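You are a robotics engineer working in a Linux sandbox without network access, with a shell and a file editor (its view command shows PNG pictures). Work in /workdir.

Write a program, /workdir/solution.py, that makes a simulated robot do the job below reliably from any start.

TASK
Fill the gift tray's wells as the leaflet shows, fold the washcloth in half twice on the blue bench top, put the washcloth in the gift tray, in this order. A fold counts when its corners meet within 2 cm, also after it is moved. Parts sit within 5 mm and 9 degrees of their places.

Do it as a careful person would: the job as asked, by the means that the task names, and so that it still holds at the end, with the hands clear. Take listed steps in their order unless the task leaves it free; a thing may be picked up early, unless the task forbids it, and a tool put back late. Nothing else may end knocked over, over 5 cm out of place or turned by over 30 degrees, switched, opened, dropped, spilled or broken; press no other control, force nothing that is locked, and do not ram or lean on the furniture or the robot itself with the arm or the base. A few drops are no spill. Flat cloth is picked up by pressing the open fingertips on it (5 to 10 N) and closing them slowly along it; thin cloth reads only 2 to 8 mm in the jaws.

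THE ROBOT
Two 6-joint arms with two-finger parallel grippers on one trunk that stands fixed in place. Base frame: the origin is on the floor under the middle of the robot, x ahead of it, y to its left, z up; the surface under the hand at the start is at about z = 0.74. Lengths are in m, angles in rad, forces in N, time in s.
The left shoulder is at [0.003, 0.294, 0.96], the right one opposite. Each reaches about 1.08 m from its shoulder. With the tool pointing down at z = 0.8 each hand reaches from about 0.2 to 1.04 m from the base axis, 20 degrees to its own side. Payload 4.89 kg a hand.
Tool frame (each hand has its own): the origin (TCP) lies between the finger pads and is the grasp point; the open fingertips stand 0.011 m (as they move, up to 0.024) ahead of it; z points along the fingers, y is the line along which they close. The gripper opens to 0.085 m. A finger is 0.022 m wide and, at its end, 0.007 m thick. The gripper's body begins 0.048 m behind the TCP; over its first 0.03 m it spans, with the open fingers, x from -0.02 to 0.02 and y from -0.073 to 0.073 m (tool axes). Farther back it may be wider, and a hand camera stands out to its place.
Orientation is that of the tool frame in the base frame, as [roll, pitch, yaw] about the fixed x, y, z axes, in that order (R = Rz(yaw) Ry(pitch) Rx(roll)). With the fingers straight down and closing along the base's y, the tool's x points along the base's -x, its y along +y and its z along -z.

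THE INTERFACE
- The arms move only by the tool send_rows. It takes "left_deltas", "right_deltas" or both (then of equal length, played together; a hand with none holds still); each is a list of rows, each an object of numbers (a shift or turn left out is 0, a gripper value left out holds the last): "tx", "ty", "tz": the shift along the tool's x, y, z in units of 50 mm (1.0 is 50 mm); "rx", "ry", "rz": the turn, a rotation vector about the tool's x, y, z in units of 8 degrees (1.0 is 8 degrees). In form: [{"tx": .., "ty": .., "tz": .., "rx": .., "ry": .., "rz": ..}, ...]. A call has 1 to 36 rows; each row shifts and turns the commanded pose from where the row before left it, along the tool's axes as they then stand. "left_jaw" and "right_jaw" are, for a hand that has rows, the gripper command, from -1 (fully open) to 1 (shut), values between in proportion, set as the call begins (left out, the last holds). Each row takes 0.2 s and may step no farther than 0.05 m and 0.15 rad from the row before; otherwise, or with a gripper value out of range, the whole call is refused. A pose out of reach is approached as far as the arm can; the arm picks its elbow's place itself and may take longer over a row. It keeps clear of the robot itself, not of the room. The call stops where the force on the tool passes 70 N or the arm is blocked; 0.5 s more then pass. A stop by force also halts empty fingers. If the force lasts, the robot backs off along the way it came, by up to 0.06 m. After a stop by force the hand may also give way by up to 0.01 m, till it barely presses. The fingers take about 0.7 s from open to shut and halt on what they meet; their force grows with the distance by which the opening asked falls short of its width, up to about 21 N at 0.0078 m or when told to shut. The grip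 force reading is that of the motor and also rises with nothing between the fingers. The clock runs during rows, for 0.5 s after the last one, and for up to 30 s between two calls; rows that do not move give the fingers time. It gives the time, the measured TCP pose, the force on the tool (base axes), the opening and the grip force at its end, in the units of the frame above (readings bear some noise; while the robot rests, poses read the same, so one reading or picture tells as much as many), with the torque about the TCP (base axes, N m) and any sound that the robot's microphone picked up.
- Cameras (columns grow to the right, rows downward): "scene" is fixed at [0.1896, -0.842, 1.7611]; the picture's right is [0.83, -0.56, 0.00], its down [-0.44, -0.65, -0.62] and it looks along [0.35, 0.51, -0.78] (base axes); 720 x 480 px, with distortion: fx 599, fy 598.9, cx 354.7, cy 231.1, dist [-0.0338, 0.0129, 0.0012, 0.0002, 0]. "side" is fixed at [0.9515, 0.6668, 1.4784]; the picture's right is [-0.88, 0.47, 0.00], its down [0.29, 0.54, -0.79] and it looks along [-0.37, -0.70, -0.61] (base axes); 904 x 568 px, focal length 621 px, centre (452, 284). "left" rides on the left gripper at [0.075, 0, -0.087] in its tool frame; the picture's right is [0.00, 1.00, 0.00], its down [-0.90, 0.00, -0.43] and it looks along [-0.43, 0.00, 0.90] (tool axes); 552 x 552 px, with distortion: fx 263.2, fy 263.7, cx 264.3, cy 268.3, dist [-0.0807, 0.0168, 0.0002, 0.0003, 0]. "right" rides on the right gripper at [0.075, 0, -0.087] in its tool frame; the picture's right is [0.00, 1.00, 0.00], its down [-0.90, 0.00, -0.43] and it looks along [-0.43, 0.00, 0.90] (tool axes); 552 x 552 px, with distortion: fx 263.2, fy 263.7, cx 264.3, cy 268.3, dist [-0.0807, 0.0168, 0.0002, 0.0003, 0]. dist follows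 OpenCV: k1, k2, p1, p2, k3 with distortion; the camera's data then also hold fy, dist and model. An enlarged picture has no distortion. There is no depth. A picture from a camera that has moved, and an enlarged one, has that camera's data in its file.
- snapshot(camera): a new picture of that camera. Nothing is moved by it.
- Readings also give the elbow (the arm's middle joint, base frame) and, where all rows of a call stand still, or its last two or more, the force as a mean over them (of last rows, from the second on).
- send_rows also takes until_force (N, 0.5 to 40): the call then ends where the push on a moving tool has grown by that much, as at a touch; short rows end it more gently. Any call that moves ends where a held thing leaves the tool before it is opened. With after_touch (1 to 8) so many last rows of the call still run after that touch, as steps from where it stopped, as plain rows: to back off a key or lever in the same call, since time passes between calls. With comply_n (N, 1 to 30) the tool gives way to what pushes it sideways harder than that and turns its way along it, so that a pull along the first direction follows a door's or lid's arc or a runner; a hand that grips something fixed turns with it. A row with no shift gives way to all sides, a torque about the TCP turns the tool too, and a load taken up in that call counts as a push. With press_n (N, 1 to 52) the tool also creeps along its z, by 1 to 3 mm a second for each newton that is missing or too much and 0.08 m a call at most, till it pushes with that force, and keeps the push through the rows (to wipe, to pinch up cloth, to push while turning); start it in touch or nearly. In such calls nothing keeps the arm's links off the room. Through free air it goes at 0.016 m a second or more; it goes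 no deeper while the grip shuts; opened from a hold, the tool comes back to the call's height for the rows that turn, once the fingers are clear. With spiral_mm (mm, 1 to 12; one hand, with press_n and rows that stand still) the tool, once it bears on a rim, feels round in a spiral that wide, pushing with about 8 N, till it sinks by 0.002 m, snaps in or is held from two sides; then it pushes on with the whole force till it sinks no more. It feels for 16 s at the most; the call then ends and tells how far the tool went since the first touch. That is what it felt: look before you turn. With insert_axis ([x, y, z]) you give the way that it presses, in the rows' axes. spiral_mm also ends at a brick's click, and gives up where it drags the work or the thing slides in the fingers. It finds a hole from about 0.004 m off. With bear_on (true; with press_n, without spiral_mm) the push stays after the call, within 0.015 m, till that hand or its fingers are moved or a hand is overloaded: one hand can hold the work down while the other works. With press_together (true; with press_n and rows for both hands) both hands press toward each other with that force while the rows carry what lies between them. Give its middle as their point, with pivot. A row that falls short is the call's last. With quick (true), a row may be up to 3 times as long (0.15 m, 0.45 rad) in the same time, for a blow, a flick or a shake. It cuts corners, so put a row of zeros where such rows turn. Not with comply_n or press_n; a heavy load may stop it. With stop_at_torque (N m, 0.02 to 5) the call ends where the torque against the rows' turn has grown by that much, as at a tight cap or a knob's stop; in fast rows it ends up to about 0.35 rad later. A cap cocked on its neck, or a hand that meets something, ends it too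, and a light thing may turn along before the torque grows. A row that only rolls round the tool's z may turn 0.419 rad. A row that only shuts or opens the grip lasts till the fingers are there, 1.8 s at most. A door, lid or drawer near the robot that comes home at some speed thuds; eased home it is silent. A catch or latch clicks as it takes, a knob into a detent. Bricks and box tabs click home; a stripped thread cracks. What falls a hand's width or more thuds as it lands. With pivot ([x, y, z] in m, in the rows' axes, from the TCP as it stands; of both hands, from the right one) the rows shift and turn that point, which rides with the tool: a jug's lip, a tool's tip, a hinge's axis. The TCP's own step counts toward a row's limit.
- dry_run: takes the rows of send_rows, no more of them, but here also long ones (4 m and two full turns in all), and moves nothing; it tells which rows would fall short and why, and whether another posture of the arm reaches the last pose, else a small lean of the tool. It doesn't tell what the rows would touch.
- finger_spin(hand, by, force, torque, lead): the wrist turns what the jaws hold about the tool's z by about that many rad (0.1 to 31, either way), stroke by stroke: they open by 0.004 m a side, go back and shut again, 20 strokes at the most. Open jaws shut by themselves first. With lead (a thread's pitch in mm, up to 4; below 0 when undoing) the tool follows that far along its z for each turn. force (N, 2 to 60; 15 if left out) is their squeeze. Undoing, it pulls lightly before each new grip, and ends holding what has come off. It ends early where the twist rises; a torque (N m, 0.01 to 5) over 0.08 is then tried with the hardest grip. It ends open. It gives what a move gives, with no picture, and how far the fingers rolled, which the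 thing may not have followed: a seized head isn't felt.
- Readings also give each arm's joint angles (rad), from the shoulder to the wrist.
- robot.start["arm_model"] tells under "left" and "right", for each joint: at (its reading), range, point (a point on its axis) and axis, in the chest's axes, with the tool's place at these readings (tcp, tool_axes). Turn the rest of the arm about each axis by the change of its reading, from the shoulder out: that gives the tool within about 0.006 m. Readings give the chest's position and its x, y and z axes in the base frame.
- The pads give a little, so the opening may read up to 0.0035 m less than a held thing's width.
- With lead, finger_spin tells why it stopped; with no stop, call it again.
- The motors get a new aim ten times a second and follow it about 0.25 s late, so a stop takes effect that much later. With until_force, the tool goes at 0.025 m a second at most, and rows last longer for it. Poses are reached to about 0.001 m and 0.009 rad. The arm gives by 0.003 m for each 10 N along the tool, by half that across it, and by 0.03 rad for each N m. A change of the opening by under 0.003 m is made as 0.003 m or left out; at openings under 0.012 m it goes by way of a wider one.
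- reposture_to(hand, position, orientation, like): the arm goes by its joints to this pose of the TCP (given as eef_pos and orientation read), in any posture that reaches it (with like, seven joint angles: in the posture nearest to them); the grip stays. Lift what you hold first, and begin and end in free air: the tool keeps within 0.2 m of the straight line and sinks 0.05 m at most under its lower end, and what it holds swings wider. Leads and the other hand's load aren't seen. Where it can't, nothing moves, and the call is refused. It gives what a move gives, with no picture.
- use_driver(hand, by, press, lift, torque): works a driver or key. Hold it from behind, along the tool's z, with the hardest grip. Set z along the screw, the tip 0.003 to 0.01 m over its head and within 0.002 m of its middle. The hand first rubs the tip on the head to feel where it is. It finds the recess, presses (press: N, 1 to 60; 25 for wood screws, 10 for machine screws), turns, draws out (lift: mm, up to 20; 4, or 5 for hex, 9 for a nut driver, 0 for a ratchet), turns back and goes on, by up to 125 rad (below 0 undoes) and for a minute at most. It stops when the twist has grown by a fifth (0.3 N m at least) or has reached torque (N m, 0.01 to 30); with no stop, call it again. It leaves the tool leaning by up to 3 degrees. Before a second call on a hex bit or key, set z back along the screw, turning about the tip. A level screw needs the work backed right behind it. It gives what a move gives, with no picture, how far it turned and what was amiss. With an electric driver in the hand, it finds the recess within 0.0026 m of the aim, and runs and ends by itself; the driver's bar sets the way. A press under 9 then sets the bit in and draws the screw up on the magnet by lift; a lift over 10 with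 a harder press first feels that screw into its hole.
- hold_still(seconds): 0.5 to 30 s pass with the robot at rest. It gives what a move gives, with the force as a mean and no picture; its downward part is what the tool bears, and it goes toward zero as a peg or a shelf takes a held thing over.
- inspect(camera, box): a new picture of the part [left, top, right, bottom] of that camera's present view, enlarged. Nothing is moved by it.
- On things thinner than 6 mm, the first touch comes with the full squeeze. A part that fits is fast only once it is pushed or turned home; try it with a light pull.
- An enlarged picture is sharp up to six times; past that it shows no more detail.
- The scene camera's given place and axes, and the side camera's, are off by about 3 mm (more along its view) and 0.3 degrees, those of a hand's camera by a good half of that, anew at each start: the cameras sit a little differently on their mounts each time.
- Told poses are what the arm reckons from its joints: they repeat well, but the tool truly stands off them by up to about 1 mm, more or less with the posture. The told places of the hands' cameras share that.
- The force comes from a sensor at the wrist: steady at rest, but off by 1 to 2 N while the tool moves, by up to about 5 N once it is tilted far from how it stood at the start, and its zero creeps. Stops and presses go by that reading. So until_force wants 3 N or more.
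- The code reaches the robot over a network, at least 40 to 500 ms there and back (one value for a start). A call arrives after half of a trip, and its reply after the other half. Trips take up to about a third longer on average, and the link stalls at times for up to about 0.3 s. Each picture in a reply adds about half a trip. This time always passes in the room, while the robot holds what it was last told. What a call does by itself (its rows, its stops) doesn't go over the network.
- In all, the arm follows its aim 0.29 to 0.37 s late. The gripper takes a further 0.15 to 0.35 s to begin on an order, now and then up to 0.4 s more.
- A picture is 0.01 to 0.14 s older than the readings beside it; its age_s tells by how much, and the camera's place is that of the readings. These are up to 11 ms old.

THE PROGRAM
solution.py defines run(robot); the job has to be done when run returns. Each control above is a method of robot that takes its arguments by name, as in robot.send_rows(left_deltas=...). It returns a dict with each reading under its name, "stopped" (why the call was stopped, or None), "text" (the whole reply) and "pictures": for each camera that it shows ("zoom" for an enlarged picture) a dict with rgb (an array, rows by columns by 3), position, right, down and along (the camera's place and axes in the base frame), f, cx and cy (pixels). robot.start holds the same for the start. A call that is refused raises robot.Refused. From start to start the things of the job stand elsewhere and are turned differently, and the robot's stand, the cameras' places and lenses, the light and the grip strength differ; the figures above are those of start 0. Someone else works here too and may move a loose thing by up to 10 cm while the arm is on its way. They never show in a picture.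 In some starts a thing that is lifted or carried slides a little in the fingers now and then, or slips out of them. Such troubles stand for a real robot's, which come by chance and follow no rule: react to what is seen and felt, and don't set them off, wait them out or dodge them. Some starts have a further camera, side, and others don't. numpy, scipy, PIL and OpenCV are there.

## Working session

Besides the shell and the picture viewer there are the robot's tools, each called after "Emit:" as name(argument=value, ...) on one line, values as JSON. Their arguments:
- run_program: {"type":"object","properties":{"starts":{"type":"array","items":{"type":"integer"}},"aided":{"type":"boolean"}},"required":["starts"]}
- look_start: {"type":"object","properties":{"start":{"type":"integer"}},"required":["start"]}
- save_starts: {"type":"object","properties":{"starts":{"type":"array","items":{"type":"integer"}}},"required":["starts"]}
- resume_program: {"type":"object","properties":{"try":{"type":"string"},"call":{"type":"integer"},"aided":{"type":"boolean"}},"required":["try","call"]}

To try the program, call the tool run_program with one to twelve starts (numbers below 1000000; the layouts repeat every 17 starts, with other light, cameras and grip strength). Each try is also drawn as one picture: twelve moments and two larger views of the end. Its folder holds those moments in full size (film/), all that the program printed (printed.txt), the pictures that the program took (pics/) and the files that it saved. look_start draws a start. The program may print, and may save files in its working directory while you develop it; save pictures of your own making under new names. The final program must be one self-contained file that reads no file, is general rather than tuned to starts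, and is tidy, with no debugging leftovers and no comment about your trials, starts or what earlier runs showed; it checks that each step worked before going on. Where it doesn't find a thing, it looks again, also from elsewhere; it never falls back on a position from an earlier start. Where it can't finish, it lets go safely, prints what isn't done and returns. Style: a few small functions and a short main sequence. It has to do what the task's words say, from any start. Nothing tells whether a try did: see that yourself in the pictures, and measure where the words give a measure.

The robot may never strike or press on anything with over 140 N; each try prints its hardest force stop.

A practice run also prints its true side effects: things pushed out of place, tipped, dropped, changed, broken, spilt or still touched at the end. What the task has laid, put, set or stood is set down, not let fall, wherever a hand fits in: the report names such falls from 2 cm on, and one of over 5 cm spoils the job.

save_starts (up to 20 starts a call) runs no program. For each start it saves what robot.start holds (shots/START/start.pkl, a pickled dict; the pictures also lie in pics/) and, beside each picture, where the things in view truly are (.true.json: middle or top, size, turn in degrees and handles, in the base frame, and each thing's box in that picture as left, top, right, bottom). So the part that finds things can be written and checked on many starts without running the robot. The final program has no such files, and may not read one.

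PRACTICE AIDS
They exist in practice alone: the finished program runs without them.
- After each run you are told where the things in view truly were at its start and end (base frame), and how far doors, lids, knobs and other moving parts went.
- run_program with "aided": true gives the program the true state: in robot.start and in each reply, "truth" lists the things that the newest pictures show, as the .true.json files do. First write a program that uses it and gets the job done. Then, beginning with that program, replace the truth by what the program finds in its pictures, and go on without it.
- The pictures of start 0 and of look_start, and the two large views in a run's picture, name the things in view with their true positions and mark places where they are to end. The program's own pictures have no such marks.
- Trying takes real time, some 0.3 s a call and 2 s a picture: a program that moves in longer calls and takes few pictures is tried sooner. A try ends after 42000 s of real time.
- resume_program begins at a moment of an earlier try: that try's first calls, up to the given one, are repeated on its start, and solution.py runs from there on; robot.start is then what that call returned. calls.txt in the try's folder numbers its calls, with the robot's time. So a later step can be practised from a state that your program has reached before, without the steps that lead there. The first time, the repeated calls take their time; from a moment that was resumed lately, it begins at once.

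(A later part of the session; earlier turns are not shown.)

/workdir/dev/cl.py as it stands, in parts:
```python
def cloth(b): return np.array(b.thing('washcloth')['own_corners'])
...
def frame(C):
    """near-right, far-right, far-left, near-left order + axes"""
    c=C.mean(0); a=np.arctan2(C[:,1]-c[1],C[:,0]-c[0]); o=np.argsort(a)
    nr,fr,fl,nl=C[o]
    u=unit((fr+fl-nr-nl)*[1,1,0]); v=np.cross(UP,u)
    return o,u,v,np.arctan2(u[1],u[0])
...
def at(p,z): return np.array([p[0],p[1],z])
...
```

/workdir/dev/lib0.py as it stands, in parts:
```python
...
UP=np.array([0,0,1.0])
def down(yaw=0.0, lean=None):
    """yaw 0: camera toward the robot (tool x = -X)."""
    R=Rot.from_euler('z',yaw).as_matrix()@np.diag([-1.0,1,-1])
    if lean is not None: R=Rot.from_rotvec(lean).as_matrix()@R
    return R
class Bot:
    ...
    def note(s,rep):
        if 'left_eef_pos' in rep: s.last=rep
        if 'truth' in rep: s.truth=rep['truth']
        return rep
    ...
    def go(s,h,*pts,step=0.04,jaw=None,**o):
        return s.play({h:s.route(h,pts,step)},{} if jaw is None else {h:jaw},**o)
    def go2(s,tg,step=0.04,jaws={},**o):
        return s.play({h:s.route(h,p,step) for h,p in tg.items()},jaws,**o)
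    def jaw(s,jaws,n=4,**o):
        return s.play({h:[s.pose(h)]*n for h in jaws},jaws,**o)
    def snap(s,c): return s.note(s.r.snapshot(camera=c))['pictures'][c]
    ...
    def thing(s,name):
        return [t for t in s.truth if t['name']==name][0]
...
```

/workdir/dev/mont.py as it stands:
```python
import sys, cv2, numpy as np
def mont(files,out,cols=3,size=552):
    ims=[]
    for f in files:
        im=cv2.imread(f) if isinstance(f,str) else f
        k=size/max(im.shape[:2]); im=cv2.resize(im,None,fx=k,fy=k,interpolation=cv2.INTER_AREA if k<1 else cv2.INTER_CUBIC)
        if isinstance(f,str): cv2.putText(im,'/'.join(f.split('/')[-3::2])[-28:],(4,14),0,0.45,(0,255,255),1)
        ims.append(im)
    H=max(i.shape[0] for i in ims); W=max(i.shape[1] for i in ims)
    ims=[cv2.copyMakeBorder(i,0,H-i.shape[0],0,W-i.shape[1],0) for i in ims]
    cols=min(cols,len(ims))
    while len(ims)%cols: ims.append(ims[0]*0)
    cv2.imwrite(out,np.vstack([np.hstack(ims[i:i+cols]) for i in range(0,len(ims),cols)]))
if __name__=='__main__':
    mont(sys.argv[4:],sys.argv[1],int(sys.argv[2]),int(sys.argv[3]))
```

View /workdir/dev/m.png

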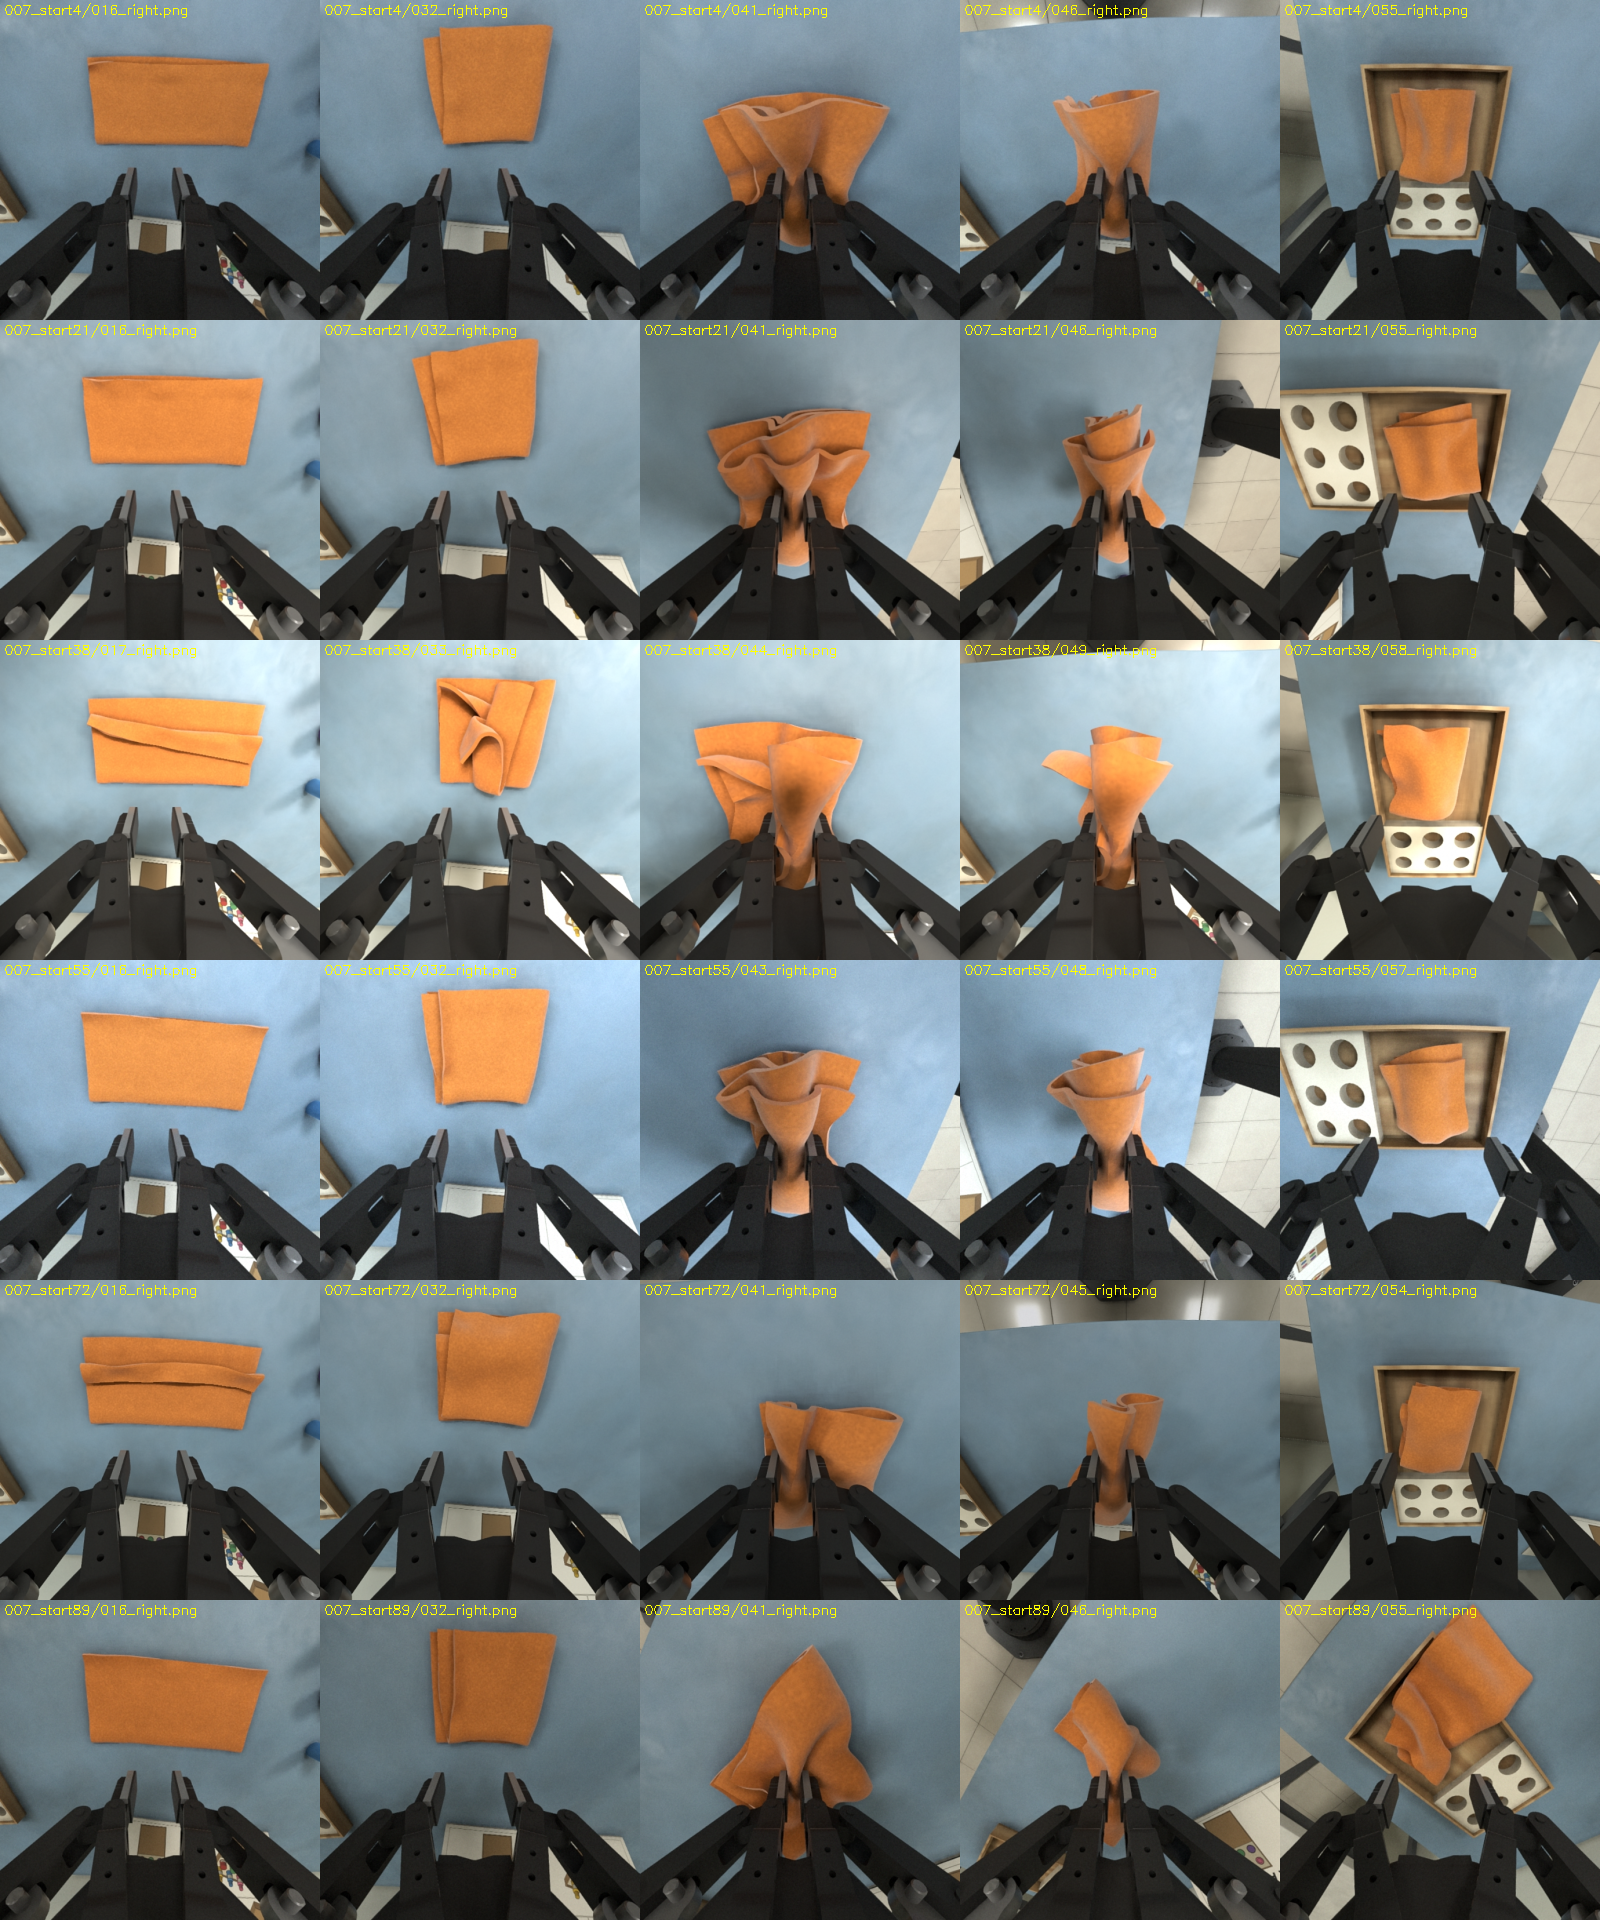

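```bash
cd /workdir; cat > dev/e6.py <<'E'
import os, sys
def pinch(b,P,R,G,force=7,zs=0.772,steps=(0.02,0.0)):
    b.go2({h:[(at(P[h],0.86),R[h]),(at(P[h],zs),R[h])] for h in P},jaws={h:G for h in P})
    b.jaw({h:G for h in P},n=5,press_n=force)
    for g in steps:
        b.jaw({h:g for h in P},n=2,press_n=force)
    print('gap',[(b.last[h+'_finger_gap'],b.last[h+'_grasp_force'],b.last[h+'_eef_pos'][2]) for h in P])
def local(b,tag,c,u,v,o):
    b.note(b.r.dry_run(left_deltas=[{'tx':0.0}]))
    C=cloth(b)[o]; t=b.thing('washcloth')
    print(tag,' '.join('(%4.0f %4.0f %3.0f)'%((p-c)@u*1e3,(p-c)@v*1e3,(p[2]-.74)*1e3) for p in C),'top',t['top_z'],t['lies_open'])
def fold1(b,G=.03,d=.014,ins=.03,land=.025,skew=0,lean=0.6,zend=0.02):
    C=cloth(b); o,u,v,yaw=frame(C); nr,fr,fl,nl=C[o]; c=C.mean(0)
    R={'left':down(yaw-np.pi/2),'right':down(yaw+np.pi/2)}
    P={'left':fl-d*u-ins*v,'right':fr-d*u+ins*v}
    pinch(b,P,R,G,steps=(G*0.55,0.0))
    nr,fr,fl,nl=cloth(b)[o]
    S={h:b.pose(h)[0]-0.024*UP for h in P}
    T={'left':nl-(ins+skew)*v+land*u,'right':nr+(ins-skew)*v+land*u}
    def pose(h,s,z,l):
        Q=Rot.from_rotvec(-v*l).as_matrix()@R[h]
        tip=S[h]+(T[h]-S[h])*[1,1,0]*s+UP*z
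        return tip-0.024*Q[:,2],Q
    way=[(0.05,0.03,0),(0.25,0.07,0.15*lean),(0.53,0.085,0.5*lean),(0.8,0.06,0.85*lean),(1,zend,lean)]
    b.go2({h:[pose(h,*w) for w in way] for h in P},step=0.02)
    b.jaw({h:G for h in P})
    b.go2({h:[pose(h,1.25,0.045,lean),pose(h,1.25,0.15,0.3)] for h in P},step=0.03); local(b,'FOLD1',c,u,v,o)
    b.go2({'left':[([0.55,0.45,1.0],down(-1.57))],'right':[([0.68,0.0,0.92],down(0))]})
    return c,u,v,o,yaw
def fold2(b,c,u,v,o,yaw,G=0.04,d=0.02,mid=0.06,force=10,land=0.022,top=0.07):
    h='right'
    nr,fr,fl,nl=cloth(b)[o]
    R=down(yaw)
    P=nl+mid*u-d*v
    pinch(b,{h:P},{h:R},G,force,zs=0.776,steps=(G*0.6,0.0))
    local(b,'pinched2',c,u,v,o)
    S=b.pose(h)[0]-0.024*UP
    nr,fr,fl,nl=cloth(b)[o]
    T=nr+mid*u+land*v
    def pose(s,z,lean):
        Q=Rot.from_rotvec(u*lean).as_matrix()@R
        tip=S+(T-S)*[1,1,0]*s+UP*z
        return tip-0.024*Q[:,2],Q
    b.go(h,*[pose(*w) for w in [(0.05,0.03,0),(0.25,top*.8,0.1),(0.5,top,0.3),(0.78,top*.75,0.5)]],step=0.02); local(b,'most',c,u,v,o)
    T=cloth(b)[o][0]+mid*u+land*v
    b.go(h,pose(1,0.025,0.6),step=0.015)
    b.jaw({h:G})
    b.go(h,pose(1.3,0.06,0.6),pose(1.3,0.15,0.3),step=0.03); local(b,'FOLD2',c,u,v,o)
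def spread(b,tag):
    b.note(b.r.dry_run(left_deltas=[{'tx':0.0}])); C=cloth(b); 
    D=C[:,None]-C[None]
    print(tag,'flat %.0f 3d %.0f'%(np.linalg.norm(D[...,:2],axis=2).max()*1e3,np.linalg.norm(D,axis=2).max()*1e3),b.thing('washcloth')['top_z'],b.thing('washcloth')['centre'])
def carry(b,c,u,v,o,yaw,G,side,e,lat=0,force=10,drag=0.01):
    h='right'
    spread(b,'SPREAD2')
    m=cloth(b)[o][0]+0.068*u+0.068*v
    a={'spine':v,'near':-u,'far':u,'open':-v}[side]; n={'spine':-u,'open':-u,'near':-v,'far':-v}[side]
    tray=[t for t in b.truth if t['name']=='gift tray' and 'top' in t][0]
    turn=0 if side in('spine','open') else np.pi/2
    R=down(yaw+turn); P=m+a*(0.07-e)+lat*n
    pinch(b,{h:P},{h:R},G,force,zs=0.783,steps=[g for g in (0.065,0.045,0.028) if g<G-0.005]+[0.0])
    b.snap(h); local(b,'pinched3',c,u,v,o)
    z=b.pose(h)[0][2]+0.005
    dy=(np.radians(tray['yaw'])-yaw+np.pi/4)%(np.pi/2)-np.pi/4
    Z=Rot.from_euler('z',dy); a2=Z.apply(a)
    Lb=0.14-e-(G-0.015)/2
    Q=down(yaw+turn+dy); T=np.array(tray['top'])+a2*(Lb-0.07+0.005)+Z.apply(lat*n)
    b.go(h,(at(P-a*0.2*Lb,z+0.6*Lb),R),(at(P-a*0.6*Lb,z+Lb),R),(at(P-a*0.7*Lb,z+Lb+0.06),R),step=0.025)
    b.go(h,(at(T-a2*(Lb*0.8+drag),z+Lb+0.06),Q),step=0.035); b.snap(h)
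    b.go(h,*[(at(T-a2*(Lb*s+drag*k),z+Lb*zz),Q) for s,zz,k in [(0.8,1.05,1),(0.5,0.8,0.7),(0.2,0.5,0.3),(0,0.12,0)]],step=0.015); spread(b,'low')
    b.jaw({h:G}); 
    b.go(h,(at(T,0.9),Q),step=0.03); spread(b,'SPREAD3'); local(b,'END',cloth(b)[o][0],Z.apply(u),Z.apply(v),o); b.snap(h)
V=[ (dict(skew=.01), dict(), dict(G=.06,side='spine',e=.033)),
    (dict(skew=.01), dict(mid=.045), dict(G=.06,side='spine',e=.022)),
    (dict(skew=.01), dict(top=.055), dict(G=.085,side='spine',e=.045)),
    (dict(skew=.015), dict(), dict(G=.06,side='near',e=.033)),
    (dict(skew=.015), dict(mid=.045), dict(G=.06,side='near',e=.025,lat=.03)),
    (dict(skew=.015), dict(top=.055), dict(G=.06,side='far',e=.033)),
    (dict(skew=.01), dict(d=.014,land=.016), dict(G=.06,side='far',e=.022)),
    (dict(skew=.01), dict(d=.014,land=.016,mid=.03), dict(G=.06,side='open',e=.035)),
    (dict(skew=.005), dict(G=.05,d=.02,land=.025), dict(G=.06,side='open',e=.025,lat=.03)),
    (dict(skew=.005), dict(G=.03,d=.014,land=.012), dict(G=.05,side='spine',e=.015)),
]
def run(robot):
    k=(int(os.getcwd().split('start')[-1])//17)%len(V)
    sys.stdout=open('log.txt','w',buffering=1)
    b=Bot(robot); t0=time.time(); print(V[k])
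    a=fold1(b,**V[k][0])
    fold2(b,*a,**V[k][1])
    carry(b,*a,**V[k][2])
    print('real',time.time()-t0)
E
cat dev/lib0.py dev/cl.py dev/e6.py > solution.py
cat > dev/batch.sh <<'E'
#!/bin/bash
# usage: batch.sh RUN cols size
cd /workdir; L=$(ls -d runs/$1_start* | sort -t t -k3 -n)
for d in $L; do echo == $d; cat $d/log.txt; done
python3 dev/mont.py dev/m.png ${2:-6} ${3:-260} $(for d in $L; do ls $d/pics/*.png | grep -v /000_; done)
E
chmod +x dev/batch.sh
```

```text
(no output)
```

Emit:
run_program(starts=[4,21,38,55,72,89,106,123,140,157], aided=true)

```text
start 4: the program ran to its end; ended at 79 s after 38 calls; force stops 0; side effects: none; picture: runs/008_start4/film.png
truly, at the start (base frame, m): gift tray middle [0.747, -0.436, 0.756], turned -83.0 degrees; shampoo miniature middle [0.529, 0.3, 0.784], turned -137.0 degrees; cologne miniature middle [0.714, 0.325, 0.784], turned 45.0 degrees; lotion miniature middle [0.569, 0.429, 0.784], turned -84.0 degrees; bath salt jar middle [0.608, 0.309, 0.766], turned -20.0 degrees; face cream jar middle [0.708, 0.516, 0.766], turned -34.0 degrees; body scrub jar middle [0.579, 0.492, 0.766], turned -85.0 degrees; washcloth middle [0.697, 0.028, 0.743], its own corners [[0.564, 0.171, 0.743], [0.554, -0.104, 0.743], [0.832, -0.116, 0.743], [0.843, 0.162, 0.744]], 100% lying open; blue bench top top [0.83, 0.05, 0.74], turned 90.0 degrees; gift tray top [0.685, -0.443, 0.745], turned -83.0 degrees
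truly, at the end (base frame, m): gift tray middle [0.747, -0.436, 0.756], turned -83.0 degrees; shampoo miniature middle [0.529, 0.3, 0.784], turned -137.0 degrees; cologne miniature middle [0.714, 0.325, 0.784], turned 45.0 degrees; lotion miniature middle [0.569, 0.429, 0.784], turned -84.0 degrees; bath salt jar middle [0.608, 0.309, 0.766], turned -20.0 degrees; face cream jar middle [0.708, 0.516, 0.766], turned -34.0 degrees; body scrub jar middle [0.579, 0.492, 0.766], turned -85.0 degrees; washcloth middle [0.684, -0.454, 0.758], its own corners [[0.616, -0.519, 0.771], [0.628, -0.513, 0.748], [0.624, -0.521, 0.752], [0.622, -0.534, 0.757]], 27% lying open; blue bench top top [0.83, 0.05, 0.74], turned 90.0 degrees; gift tray top [0.685, -0.443, 0.745], turned -83.0 degrees

start 21: the program ran to its end; ended at 72 s after 38 calls; force stops 0; side effects: none; picture: runs/008_start21/film.png
truly, at the start (base frame, m): gift tray middle [0.747, -0.436, 0.756], turned -83.0 degrees; shampoo miniature middle [0.529, 0.3, 0.784], turned -137.0 degrees; cologne miniature middle [0.714, 0.325, 0.784], turned 45.0 degrees; lotion miniature middle [0.569, 0.429, 0.784], turned -84.0 degrees; bath salt jar middle [0.608, 0.309, 0.766], turned -20.0 degrees; face cream jar middle [0.708, 0.516, 0.766], turned -34.0 degrees; body scrub jar middle [0.579, 0.492, 0.766], turned -85.0 degrees; washcloth middle [0.697, 0.028, 0.743], its own corners [[0.564, 0.171, 0.743], [0.554, -0.104, 0.743], [0.832, -0.116, 0.743], [0.843, 0.162, 0.744]], 100% lying open; blue bench top top [0.83, 0.05, 0.74], turned 90.0 degrees; gift tray top [0.685, -0.443, 0.745], turned -83.0 degrees; leaflet middle [1.012, 0.084, 0.873], turned -100.0 degrees
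truly, at the end (base frame, m): gift tray middle [0.747, -0.436, 0.756], turned -83.0 degrees; shampoo miniature middle [0.529, 0.3, 0.784], turned -137.0 degrees; cologne miniature middle [0.714, 0.325, 0.784], turned 45.0 degrees; lotion miniature middle [0.569, 0.429, 0.784], turned -84.0 degrees; bath salt jar middle [0.608, 0.309, 0.766], turned -20.0 degrees; face cream jar middle [0.708, 0.516, 0.766], turned -34.0 degrees; body scrub jar middle [0.579, 0.492, 0.766], turned -85.0 degrees; washcloth middle [0.688, -0.44, 0.761], its own corners [[0.626, -0.512, 0.764], [0.627, -0.477, 0.748], [0.63, -0.494, 0.748], [0.633, -0.524, 0.748]], 26% lying open; blue bench top top [0.83, 0.05, 0.74], turned 90.0 degrees; gift tray top [0.685, -0.443, 0.745], turned -83.0 degrees

start 38: the program ran to its end; ended at 85 s after 39 calls; force stops 0; side effects: none; picture: runs/008_start38/film.png
truly, at the start (base frame, m): gift tray middle [0.746, -0.436, 0.756], turned -83.0 degrees; shampoo miniature middle [0.529, 0.299, 0.784], turned -137.0 degrees; cologne miniature middle [0.714, 0.324, 0.784], turned 45.0 degrees; lotion miniature middle [0.57, 0.429, 0.784], turned -84.0 degrees; bath salt jar middle [0.608, 0.308, 0.766], turned -20.0 degrees; face cream jar middle [0.708, 0.516, 0.766], turned -34.0 degrees; body scrub jar middle [0.58, 0.492, 0.766], turned -85.0 degrees; washcloth middle [0.697, 0.028, 0.743], its own corners [[0.564, 0.17, 0.743], [0.554, -0.105, 0.743], [0.831, -0.116, 0.743], [0.843, 0.161, 0.744]], 100% lying open; blue bench top top [0.83, 0.05, 0.74], turned 90.0 degrees; gift tray top [0.684, -0.443, 0.745], turned -83.0 degrees
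truly, at the end (base frame, m): gift tray middle [0.746, -0.436, 0.756], turned -83.0 degrees; shampoo miniature middle [0.529, 0.299, 0.784], turned -137.0 degrees; cologne miniature middle [0.714, 0.324, 0.784], turned 45.0 degrees; lotion miniature middle [0.57, 0.429, 0.784], turned -84.0 degrees; bath salt jar middle [0.608, 0.308, 0.766], turned -20.0 degrees; face cream jar middle [0.708, 0.516, 0.766], turned -34.0 degrees; body scrub jar middle [0.58, 0.492, 0.766], turned -85.0 degrees; washcloth middle [0.688, -0.464, 0.76], its own corners [[0.624, -0.525, 0.772], [0.625, -0.517, 0.748], [0.632, -0.537, 0.751], [0.626, -0.538, 0.76]], 24% lying open; blue bench top top [0.83, 0.05, 0.74], turned 90.0 degrees; gift tray top [0.684, -0.443, 0.745], turned -83.0 degrees

start 55: the program ran to its end; ended at 76 s after 38 calls; force stops 0; side effects: none; picture: runs/008_start55/film.png
truly, at the start (base frame, m): gift tray middle [0.746, -0.436, 0.756], turned -83.0 degrees; shampoo miniature middle [0.529, 0.299, 0.784], turned -137.0 degrees; cologne miniature middle [0.714, 0.324, 0.784], turned 45.0 degrees; lotion miniature middle [0.57, 0.429, 0.784], turned -84.0 degrees; bath salt jar middle [0.608, 0.308, 0.766], turned -20.0 degrees; face cream jar middle [0.708, 0.516, 0.766], turned -34.0 degrees; body scrub jar middle [0.58, 0.492, 0.766], turned -85.0 degrees; washcloth middle [0.697, 0.028, 0.743], its own corners [[0.564, 0.17, 0.743], [0.554, -0.105, 0.743], [0.831, -0.116, 0.743], [0.843, 0.161, 0.744]], 100% lying open; blue bench top top [0.83, 0.05, 0.74], turned 90.0 degrees; gift tray top [0.684, -0.443, 0.745], turned -83.0 degrees; leaflet middle [1.012, 0.084, 0.873], turned -100.0 degrees
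truly, at the end (base frame, m): gift tray middle [0.746, -0.436, 0.756], turned -83.0 degrees; shampoo miniature middle [0.529, 0.299, 0.784], turned -137.0 degrees; cologne miniature middle [0.714, 0.324, 0.784], turned 45.0 degrees; lotion miniature middle [0.57, 0.429, 0.784], turned -84.0 degrees; bath salt jar middle [0.608, 0.308, 0.766], turned -20.0 degrees; face cream jar middle [0.708, 0.516, 0.766], turned -34.0 degrees; body scrub jar middle [0.58, 0.492, 0.766], turned -85.0 degrees; washcloth middle [0.689, -0.437, 0.76], its own corners [[0.621, -0.515, 0.755], [0.627, -0.377, 0.748], [0.647, -0.527, 0.75], [0.625, -0.526, 0.748]], 28% lying open; blue bench top top [0.83, 0.05, 0.74], turned 90.0 degrees; gift tray top [0.684, -0.443, 0.745], turned -83.0 degrees

start 72: the program ran to its end; ended at 69 s after 38 calls; force stops 0; side effects: none; picture: runs/008_start72/film.png
truly, at the start (base frame, m): gift tray middle [0.746, -0.436, 0.756], turned -83.0 degrees; shampoo miniature middle [0.529, 0.299, 0.784], turned -137.0 degrees; cologne miniature middle [0.714, 0.324, 0.784], turned 45.0 degrees; lotion miniature middle [0.57, 0.429, 0.784], turned -84.0 degrees; bath salt jar middle [0.608, 0.308, 0.766], turned -20.0 degrees; face cream jar middle [0.708, 0.516, 0.766], turned -34.0 degrees; body scrub jar middle [0.58, 0.492, 0.766], turned -85.0 degrees; washcloth middle [0.697, 0.028, 0.743], its own corners [[0.564, 0.17, 0.743], [0.554, -0.105, 0.743], [0.831, -0.116, 0.743], [0.843, 0.161, 0.744]], 100% lying open; blue bench top top [0.83, 0.05, 0.74], turned 90.0 degrees; gift tray top [0.684, -0.443, 0.745], turned -83.0 degrees
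truly, at the end (base frame, m): gift tray middle [0.746, -0.436, 0.756], turned -83.0 degrees; shampoo miniature middle [0.529, 0.299, 0.784], turned -137.0 degrees; cologne miniature middle [0.714, 0.324, 0.784], turned 45.0 degrees; lotion miniature middle [0.57, 0.429, 0.784], turned -84.0 degrees; bath salt jar middle [0.608, 0.308, 0.766], turned -20.0 degrees; face cream jar middle [0.708, 0.516, 0.766], turned -34.0 degrees; body scrub jar middle [0.58, 0.492, 0.766], turned -85.0 degrees; washcloth middle [0.688, -0.452, 0.762], its own corners [[0.621, -0.51, 0.764], [0.625, -0.469, 0.748], [0.626, -0.523, 0.749], [0.615, -0.518, 0.748]], 25% lying open; blue bench top top [0.83, 0.05, 0.74], turned 90.0 degrees; gift tray top [0.684, -0.443, 0.745], turned -83.0 degrees

start 89: the program ran to its end; ended at 75 s after 38 calls; force stops 0; side effects: none; picture: runs/008_start89/film.png
truly, at the start (base frame, m): gift tray middle [0.746, -0.436, 0.756], turned -83.0 degrees; shampoo miniature middle [0.529, 0.299, 0.784], turned -137.0 degrees; cologne miniature middle [0.714, 0.324, 0.784], turned 45.0 degrees; lotion miniature middle [0.57, 0.429, 0.784], turned -84.0 degrees; bath salt jar middle [0.608, 0.308, 0.766], turned -20.0 degrees; face cream jar middle [0.708, 0.516, 0.766], turned -34.0 degrees; body scrub jar middle [0.58, 0.492, 0.766], turned -85.0 degrees; washcloth middle [0.697, 0.028, 0.743], its own corners [[0.564, 0.17, 0.743], [0.554, -0.105, 0.743], [0.831, -0.116, 0.743], [0.843, 0.161, 0.744]], 100% lying open; blue bench top top [0.83, 0.05, 0.74], turned 90.0 degrees; gift tray top [0.684, -0.443, 0.745], turned -83.0 degrees
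truly, at the end (base frame, m): gift tray middle [0.746, -0.436, 0.756], turned -83.0 degrees; shampoo miniature middle [0.529, 0.299, 0.784], turned -137.0 degrees; cologne miniature middle [0.714, 0.324, 0.784], turned 45.0 degrees; lotion miniature middle [0.57, 0.429, 0.784], turned -84.0 degrees; bath salt jar middle [0.608, 0.308, 0.766], turned -20.0 degrees; face cream jar middle [0.708, 0.516, 0.766], turned -34.0 degrees; body scrub jar middle [0.58, 0.492, 0.766], turned -85.0 degrees; washcloth middle [0.677, -0.453, 0.758], its own corners [[0.627, -0.527, 0.771], [0.63, -0.515, 0.748], [0.632, -0.536, 0.754], [0.615, -0.524, 0.754]], 26% lying open; blue bench top top [0.83, 0.05, 0.74], turned 90.0 degrees; gift tray top [0.684, -0.443, 0.745], turned -83.0 degrees

start 106: the program ran to its end; ended at 79 s after 38 calls; force stops 0; side effects: none; picture: runs/008_start106/film.png
truly, at the start (base frame, m): gift tray middle [0.746, -0.436, 0.756], turned -83.0 degrees; shampoo miniature middle [0.529, 0.299, 0.784], turned -137.0 degrees; cologne miniature middle [0.714, 0.324, 0.784], turned 45.0 degrees; lotion miniature middle [0.57, 0.429, 0.784], turned -84.0 degrees; bath salt jar middle [0.608, 0.308, 0.766], turned -20.0 degrees; face cream jar middle [0.708, 0.516, 0.766], turned -34.0 degrees; body scrub jar middle [0.58, 0.492, 0.766], turned -85.0 degrees; washcloth middle [0.697, 0.028, 0.743], its own corners [[0.564, 0.17, 0.743], [0.554, -0.105, 0.743], [0.831, -0.116, 0.743], [0.843, 0.161, 0.744]], 100% lying open; blue bench top top [0.83, 0.05, 0.74], turned 90.0 degrees; gift tray top [0.684, -0.443, 0.745], turned -83.0 degrees
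truly, at the end (base frame, m): gift tray middle [0.746, -0.436, 0.756], turned -83.0 degrees; shampoo miniature middle [0.529, 0.299, 0.784], turned -137.0 degrees; cologne miniature middle [0.714, 0.324, 0.784], turned 45.0 degrees; lotion miniature middle [0.57, 0.429, 0.784], turned -84.0 degrees; bath salt jar middle [0.608, 0.308, 0.766], turned -20.0 degrees; face cream jar middle [0.708, 0.516, 0.766], turned -34.0 degrees; body scrub jar middle [0.58, 0.492, 0.766], turned -85.0 degrees; washcloth middle [0.67, -0.435, 0.762], its own corners [[0.6, -0.443, 0.748], [0.65, -0.51, 0.748], [0.626, -0.52, 0.748], [0.623, -0.513, 0.757]], 29% lying open; blue bench top top [0.83, 0.05, 0.74], turned 90.0 degrees; gift tray top [0.684, -0.443, 0.745], turned -83.0 degrees

start 123: the program ran to its end; ended at 69 s after 38 calls; force stops 0; side effects: none; picture: runs/008_start123/film.png
truly, at the start (base frame, m): gift tray middle [0.746, -0.436, 0.756], turned -83.0 degrees; shampoo miniature middle [0.529, 0.299, 0.784], turned -137.0 degrees; cologne miniature middle [0.714, 0.324, 0.784], turned 45.0 degrees; lotion miniature middle [0.57, 0.429, 0.784], turned -84.0 degrees; bath salt jar middle [0.608, 0.308, 0.766], turned -20.0 degrees; face cream jar middle [0.708, 0.516, 0.766], turned -34.0 degrees; body scrub jar middle [0.58, 0.492, 0.766], turned -85.0 degrees; washcloth middle [0.697, 0.028, 0.743], its own corners [[0.564, 0.17, 0.743], [0.554, -0.105, 0.743], [0.831, -0.116, 0.743], [0.843, 0.161, 0.744]], 100% lying open; blue bench top top [0.83, 0.05, 0.74], turned 90.0 degrees; gift tray top [0.684, -0.443, 0.745], turned -83.0 degrees
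truly, at the end (base frame, m): gift tray middle [0.746, -0.436, 0.756], turned -83.0 degrees; shampoo miniature middle [0.529, 0.299, 0.784], turned -137.0 degrees; cologne miniature middle [0.714, 0.324, 0.784], turned 45.0 degrees; lotion miniature middle [0.57, 0.429, 0.784], turned -84.0 degrees; bath salt jar middle [0.608, 0.308, 0.766], turned -20.0 degrees; face cream jar middle [0.708, 0.516, 0.766], turned -34.0 degrees; body scrub jar middle [0.58, 0.492, 0.766], turned -85.0 degrees; washcloth middle [0.674, -0.437, 0.758], its own corners [[0.619, -0.503, 0.77], [0.625, -0.511, 0.748], [0.633, -0.52, 0.755], [0.62, -0.518, 0.759]], 27% lying open; blue bench top top [0.83, 0.05, 0.74], turned 90.0 degrees; gift tray top [0.684, -0.443, 0.745], turned -83.0 degrees

start 140: the program ran to its end; ended at 69 s after 38 calls; force stops 0; side effects: none; picture: runs/008_start140/film.png
truly, at the start (base frame, m): gift tray middle [0.746, -0.436, 0.756], turned -83.0 degrees; shampoo miniature middle [0.529, 0.299, 0.784], turned -137.0 degrees; cologne miniature middle [0.714, 0.324, 0.784], turned 45.0 degrees; lotion miniature middle [0.57, 0.429, 0.784], turned -84.0 degrees; bath salt jar middle [0.608, 0.308, 0.766], turned -20.0 degrees; face cream jar middle [0.708, 0.516, 0.766], turned -34.0 degrees; body scrub jar middle [0.58, 0.492, 0.766], turned -85.0 degrees; washcloth middle [0.697, 0.028, 0.743], its own corners [[0.564, 0.17, 0.743], [0.554, -0.105, 0.743], [0.831, -0.116, 0.743], [0.843, 0.161, 0.744]], 100% lying open; blue bench top top [0.83, 0.05, 0.74], turned 90.0 degrees; gift tray top [0.684, -0.443, 0.745], turned -83.0 degrees
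truly, at the end (base frame, m): gift tray middle [0.746, -0.436, 0.756], turned -83.0 degrees; shampoo miniature middle [0.529, 0.299, 0.784], turned -137.0 degrees; cologne miniature middle [0.714, 0.324, 0.784], turned 45.0 degrees; lotion miniature middle [0.57, 0.429, 0.784], turned -84.0 degrees; bath salt jar middle [0.608, 0.308, 0.766], turned -20.0 degrees; face cream jar middle [0.708, 0.516, 0.766], turned -34.0 degrees; body scrub jar middle [0.58, 0.492, 0.766], turned -85.0 degrees; washcloth middle [0.682, -0.451, 0.76], its own corners [[0.628, -0.518, 0.781], [0.626, -0.498, 0.748], [0.634, -0.517, 0.749], [0.631, -0.529, 0.748]], 26% lying open; blue bench top top [0.83, 0.05, 0.74], turned 90.0 degrees; gift tray top [0.684, -0.443, 0.745], turned -83.0 degrees

start 157: the program ran to its end; ended at 71 s after 38 calls; force stops 0; side effects: none; picture: runs/008_start157/film.png
truly, at the start (base frame, m): gift tray middle [0.746, -0.436, 0.756], turned -83.0 degrees; shampoo miniature middle [0.529, 0.299, 0.784], turned -137.0 degrees; cologne miniature middle [0.714, 0.324, 0.784], turned 45.0 degrees; lotion miniature middle [0.57, 0.429, 0.784], turned -84.0 degrees; bath salt jar middle [0.608, 0.308, 0.766], turned -20.0 degrees; face cream jar middle [0.708, 0.516, 0.766], turned -34.0 degrees; body scrub jar middle [0.58, 0.492, 0.766], turned -85.0 degrees; washcloth middle [0.697, 0.028, 0.743], its own corners [[0.564, 0.17, 0.743], [0.554, -0.105, 0.743], [0.831, -0.116, 0.743], [0.843, 0.161, 0.744]], 100% lying open; blue bench top top [0.83, 0.05, 0.74], turned 90.0 degrees; gift tray top [0.684, -0.443, 0.745], turned -83.0 degrees
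truly, at the end (base frame, m): gift tray middle [0.746, -0.436, 0.756], turned -83.0 degrees; shampoo miniature middle [0.529, 0.299, 0.784], turned -137.0 degrees; cologne miniature middle [0.714, 0.324, 0.784], turned 45.0 degrees; lotion miniature middle [0.57, 0.429, 0.784], turned -84.0 degrees; bath salt jar middle [0.608, 0.308, 0.766], turned -20.0 degrees; face cream jar middle [0.708, 0.516, 0.766], turned -34.0 degrees; body scrub jar middle [0.58, 0.492, 0.766], turned -85.0 degrees; washcloth middle [0.674, -0.428, 0.761], its own corners [[0.568, -0.384, 0.774], [0.619, -0.496, 0.748], [0.62, -0.513, 0.756], [0.636, -0.52, 0.757]], 28% lying open; blue bench top top [0.83, 0.05, 0.74], turned 90.0 degrees; gift tray top [0.684, -0.443, 0.745], turned -83.0 degrees
```

```bash
/workdir/dev/batch.sh 008
```

```text
== runs/008_start4
({'skew': 0.01}, {}, {'G': 0.06, 'side': 'spine', 'e': 0.033})
gap [(0.0055, 5.4, 0.7672), (0.006, 4.5, 0.7672)]
FOLD1 (-135 -140   3) (-126 -150  19) (-132  126  16) (-128  138   4) top 0.759 0.52
gap [(0.0073, 14.8, 0.7694)]
pinched2 (-136 -124   3) (-126 -134  19) (-123  137  31) (-113  150   5) top 0.771 0.5
most (-136 -124   3) (-126 -134  19) (-135  -83  64) (-122  -29  67) top 0.817 0.3
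FOLD2 (-135 -129   3) (-130 -139  10) (-139 -137  15) (-137 -127  26) top 0.771 0.27
SPREAD2 flat 13 3d 23 0.771 [0.627, -0.037, 0.752]
gap [(0.0135, 33.7, 0.7751)]
pinched3 (-133 -112   3) (-128 -121  10) (-137 -119  15) (-133 -109  27) top 0.775 0.22
low flat 21 3d 26 0.791 [0.685, -0.455, 0.762]
SPREAD3 flat 22 3d 27 0.776 [0.684, -0.454, 0.758]
END (   0    0   8) (  -5   -7  12) (  -9  -20  17) ( -13   -4  31) top 0.776 0.27
real 356.78739166259766
== runs/008_start21
({'skew': 0.01}, {'mid': 0.045}, {'G': 0.06, 'side': 'spine', 'e': 0.022})
gap [(0.0044, 21.6, 0.7674), (0.0068, 2.4, 0.7673)]
FOLD1 (-134 -140   3) (-127 -149  19) (-132  128  16) (-127  138   4) top 0.759 0.52
gap [(0.008, 12.4, 0.7693)]
pinched2 (-137 -123   3) (-130 -131  19) (-122  130  35) (-114  143  10) top 0.775 0.49
most (-137 -123   3) (-130 -132  19) (-135  -81  67) (-125  -34  64) top 0.814 0.3
FOLD2 (-136 -130   3) (-133 -138  10) (-141 -138  15) (-138 -127  30) top 0.77 0.28
SPREAD2 flat 13 3d 27 0.77 [0.624, -0.036, 0.752]
gap [(0.0124, 20.5, 0.7751)]
pinched3 (-134 -106   3) (-131 -114  10) (-139 -114  15) (-135 -100  31) top 0.78 0.23
low flat 43 3d 43 0.794 [0.687, -0.442, 0.762]
SPREAD3 flat 47 3d 47 0.79 [0.688, -0.44, 0.761]
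END (   0    0   8) (   1  -17   8) (   0  -47   8) (  -5  -35  24) top 0.79 0.26
real 312.4592590332031
== runs/008_start38
({'skew': 0.01}, {'top': 0.055}, {'G': 0.085, 'side': 'spine', 'e': 0.045})
gap [(0.004, 35.8, 0.767), (0.0053, 6.7, 0.7674)]
FOLD1 (-135 -139   3) (-128 -149  18) (-130  128  17) (-126  139   3) top 0.758 0.53
gap [(0.0103, 33.0, 0.769)]
pinched2 (-137 -123   3) (-129 -133  18) (-117  140  27) (-113  151   6) top 0.767 0.5
most (-137 -123   3) (-128 -133  18) (-131  -47  65) (-124  -27  55) top 0.805 0.3
FOLD2 (-137 -127   3) (-131 -137  11) (-138 -135  16) (-137 -122  26) top 0.771 0.28
SPREAD2 flat 16 3d 24 0.771 [0.627, -0.036, 0.752]
gap [(0.0161, 32.1, 0.7742)]
pinched3 (-131 -102   3) (-126 -111  11) (-132 -109  16) (-127 -100  30) top 0.787 0.19
low flat 21 3d 26 0.798 [0.687, -0.464, 0.764]
SPREAD3 flat 21 3d 25 0.785 [0.688, -0.464, 0.76]
END (   0    0   8) (   5  -21  11) (  -2  -21  20) (  -2   -8  32) top 0.785 0.24
real 374.7925715446472
== runs/008_start55
({'skew': 0.015}, {}, {'G': 0.06, 'side': 'near', 'e': 0.033})
gap [(0.0048, 9.2, 0.7674), (0.0041, 33.2, 0.7676)]
FOLD1 (-139 -139   3) (-129 -151  19) (-129  125  17) (-124  139   4) top 0.759 0.52
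gap [(0.0067, 20.6, 0.7696)]
pinched2 (-140 -121   3) (-130 -132  19) (-119  138  30) (-109  152   3) top 0.77 0.5
most (-140 -121   3) (-130 -133  19) (-134  -80  60) (-118  -21  65) top 0.813 0.3
FOLD2 (-140 -126   3) (-133 -138  11) (-142 -132  14) (-141 -123  26) top 0.771 0.28
SPREAD2 flat 17 3d 23 0.771 [0.625, -0.036, 0.752]
gap [(0.0129, 33.5, 0.7757)]
pinched3 (-150 -125   3) (-142 -127  20) (-147 -116  21) (-141 -107  30) top 0.782 0.25
low flat 147 3d 148 0.796 [0.692, -0.437, 0.766]
SPREAD3 flat 151 3d 151 0.796 [0.689, -0.437, 0.76]
END (   0    0   8) (   2 -151  10) ( -20 -148   8) ( -23 -136  15) top 0.796 0.28
real 335.5737671852112
== runs/008_start72
({'skew': 0.015}, {'mid': 0.045}, {'G': 0.06, 'side': 'near', 'e': 0.025, 'lat': 0.03})
gap [(0.0041, 41.8, 0.7668), (0.0055, 6.3, 0.7661)]
FOLD1 (-137 -141   3) (-126 -153  19) (-133  123  16) (-126  137   3) top 0.759 0.53
gap [(0.0064, 27.2, 0.7683)]
pinched2 (-140 -124   3) (-128 -136  19) (-123  130  32) (-112  143   7) top 0.772 0.5
most (-140 -124   3) (-128 -137  19) (-140  -74  72) (-126  -33  62) top 0.814 0.3
FOLD2 (-139 -129   3) (-132 -141  11) (-145 -136  13) (-142 -125  29) top 0.771 0.28
SPREAD2 flat 19 3d 26 0.771 [0.623, -0.038, 0.752]
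gap [(0.0113, 41.1, 0.7734)]
pinched3 (-153 -133   3) (-125 -130  25) (-135 -128  17) (-128 -121  31) top 0.784 0.25
low flat 57 3d 67 0.8 [0.69, -0.452, 0.764]
SPREAD3 flat 54 3d 54 0.791 [0.688, -0.452, 0.762]
END (   0    0   8) (  -6  -54   9) ( -16  -47   8) (  -9  -40  24) top 0.791 0.25
real 313.2120590209961
== runs/008_start89
({'skew': 0.015}, {'top': 0.055}, {'G': 0.06, 'side': 'far', 'e': 0.033})
gap [(0.006, 5.1, 0.7677), (0.0065, 2.6, 0.7663)]
FOLD1 (-138 -141   3) (-127 -153  19) (-131  123  18) (-126  137   4) top 0.759 0.53
gap [(0.0085, 9.9, 0.7683)]
pinched2 (-138 -125   3) (-126 -137  19) (-122  134  28) (-113  150   3) top 0.77 0.5
most (-138 -125   3) (-126 -138  19) (-137  -81  46) (-129  -35  55) top 0.804 0.31
FOLD2 (-138 -127   3) (-130 -139  12) (-143 -130  12) (-140 -125  28) top 0.771 0.28
SPREAD2 flat 17 3d 25 0.771 [0.626, -0.037, 0.752]
gap [(0.0205, 23.5, 0.7737)]
pinched3 (-120 -125   3) (-112 -138  11) (-124 -128  12) (-120 -122  29) top 0.783 0.22
low flat 21 3d 27 0.798 [0.678, -0.453, 0.763]
SPREAD3 flat 21 3d 26 0.781 [0.677, -0.453, 0.758]
END (   0    0   8) (  -1  -21  14) ( -16   -7  14) (  -4  -12  31) top 0.781 0.26
real 334.66026544570923
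== runs/008_start106
({'skew': 0.01}, {'d': 0.014, 'land': 0.016}, {'G': 0.06, 'side': 'far', 'e': 0.022})
gap [(0.0051, 8.0, 0.767), (0.0041, 33.5, 0.7666)]
FOLD1 (-135 -139   3) (-127 -150  19) (-133  127  16) (-126  138   4) top 0.759 0.52
gap [(0.0037, 33.3, 0.7696)]
pinched2 (-136 -122   3) (-127 -133  19) (-126  143  23) (-124  155   3) top 0.763 0.52
most (-136 -123   3) (-127 -133  18) (-139  -70  40) (-160   84   3) top 0.809 0.39
FOLD2 (-136 -123   3) (-130 -134  13) (-139 -120  16) (-177   23   3) top 0.777 0.36
SPREAD2 flat 164 3d 165 0.777 [0.621, -0.012, 0.751]
gap [(0.0075, 28.0, 0.7741)]
pinched3 (-112 -123   3) (-105 -132  15) (-114 -119  19) (-156   11   3) top 0.779 0.32
low flat 83 3d 83 0.791 [0.672, -0.434, 0.762]
SPREAD3 flat 84 3d 84 0.795 [0.67, -0.435, 0.762]
END (   0    0   8) ( -25   -7   8) ( -27    0  17) ( -41   73   8) top 0.795 0.29
real 335.66598415374756
== runs/008_start123
({'skew': 0.01}, {'d': 0.014, 'land': 0.016, 'mid': 0.03}, {'G': 0.06, 'side': 'open', 'e': 0.035})
gap [(0.004, 34.5, 0.7675), (0.004, 34.7, 0.7668)]
FOLD1 (-132 -139   3) (-126 -149  19) (-133  128  16) (-126  139   3) top 0.759 0.52
gap [(0.0072, 15.3, 0.7695)]
pinched2 (-138 -120   3) (-131 -128  19) (-115  125  34) (-124  134   5) top 0.774 0.5
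most (-137 -123   3) (-130 -132  18) (-132  -66  76) (-134  -45  56) top 0.816 0.3
FOLD2 (-133 -142   3) (-128 -151  11) (-136 -147  17) (-132 -132  27) top 0.768 0.28
SPREAD2 flat 19 3d 26 0.768 [0.62, -0.04, 0.751]
gap [(0.0123, 34.9, 0.775)]
pinched3 (-114 -148   3) (-109 -151  13) (-117 -152  22) (-124 -122  58) top 0.798 0.22
low flat 31 3d 64 0.81 [0.675, -0.434, 0.763]
SPREAD3 flat 22 3d 27 0.777 [0.674, -0.437, 0.758]
END (   0    0   8) (   7  -10  15) (  -6   -6  19) (  -5    9  30) top 0.777 0.27
real 340.27905464172363
== runs/008_start140
({'skew': 0.005}, {'G': 0.05, 'd': 0.02, 'land': 0.025}, {'G': 0.06, 'side': 'open', 'e': 0.025, 'lat': 0.03})
gap [(0.004, 32.6, 0.7669), (0.004, 33.4, 0.767)]
FOLD1 (-135 -138   3) (-129 -144  19) (-129  132  17) (-126  139   3) top 0.759 0.53
gap [(0.0096, 25.4, 0.7699)]
pinched2 (-136 -117   3) (-130 -122  19) (-113  147  27) (-107  148  17) top 0.769 0.48
most (-136 -117   3) (-130 -121  19) (-127  -41  82) (-125  -31  69) top 0.822 0.29
FOLD2 (-136 -117   3) (-134 -122   9) (-139 -136  16) (-138 -119  26) top 0.77 0.28
SPREAD2 flat 18 3d 23 0.77 [0.626, -0.03, 0.752]
gap [(0.014, 32.2, 0.7747)]
pinched3 (-133 -102   6) (-129 -107   8) (-129 -122   6) (-133  -93  64) top 0.804 0.21
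low flat 31 3d 67 0.821 [0.681, -0.449, 0.765]
SPREAD3 flat 31 3d 39 0.784 [0.682, -0.451, 0.76]
END (   0    0   8) (   6  -20   9) (   1  -31   8) (  -0  -20  41) top 0.784 0.26
real 344.13523387908936
== runs/008_start157
({'skew': 0.005}, {'G': 0.03, 'd': 0.014, 'land': 0.012}, {'G': 0.05, 'side': 'spine', 'e': 0.015})
gap [(0.0051, 8.2, 0.7667), (0.0048, 10.0, 0.7672)]
FOLD1 (-133 -138   3) (-128 -143  20) (-131  134  16) (-127  140   4) top 0.76 0.52
gap [(0.0031, 43.9, 0.7706)]
pinched2 (-134 -126   3) (-127 -131  20) (-122  143  25) (-125  151   3) top 0.765 0.51
most (-134 -126   3) (-127 -131  20) (-134  -75  58) (-162   76   3) top 0.809 0.38
FOLD2 (-134 -127   3) (-131 -132  12) (-132 -132  18) (-177   16   3) top 0.777 0.35
SPREAD2 flat 155 3d 156 0.777 [0.622, -0.016, 0.751]
gap [(0.0088, 43.6, 0.7745)]
pinched3 (-129 -115   3) (-128 -119  13) (-126 -118  18) (-164   37   3) top 0.779 0.3
low flat 157 3d 158 0.79 [0.673, -0.428, 0.761]
SPREAD3 flat 152 3d 153 0.79 [0.674, -0.428, 0.761]
END (   0    0   8) (  -1  -17  16) (  14  -26  17) ( -37  117  34) top 0.79 0.28
real 345.4301426410675
```

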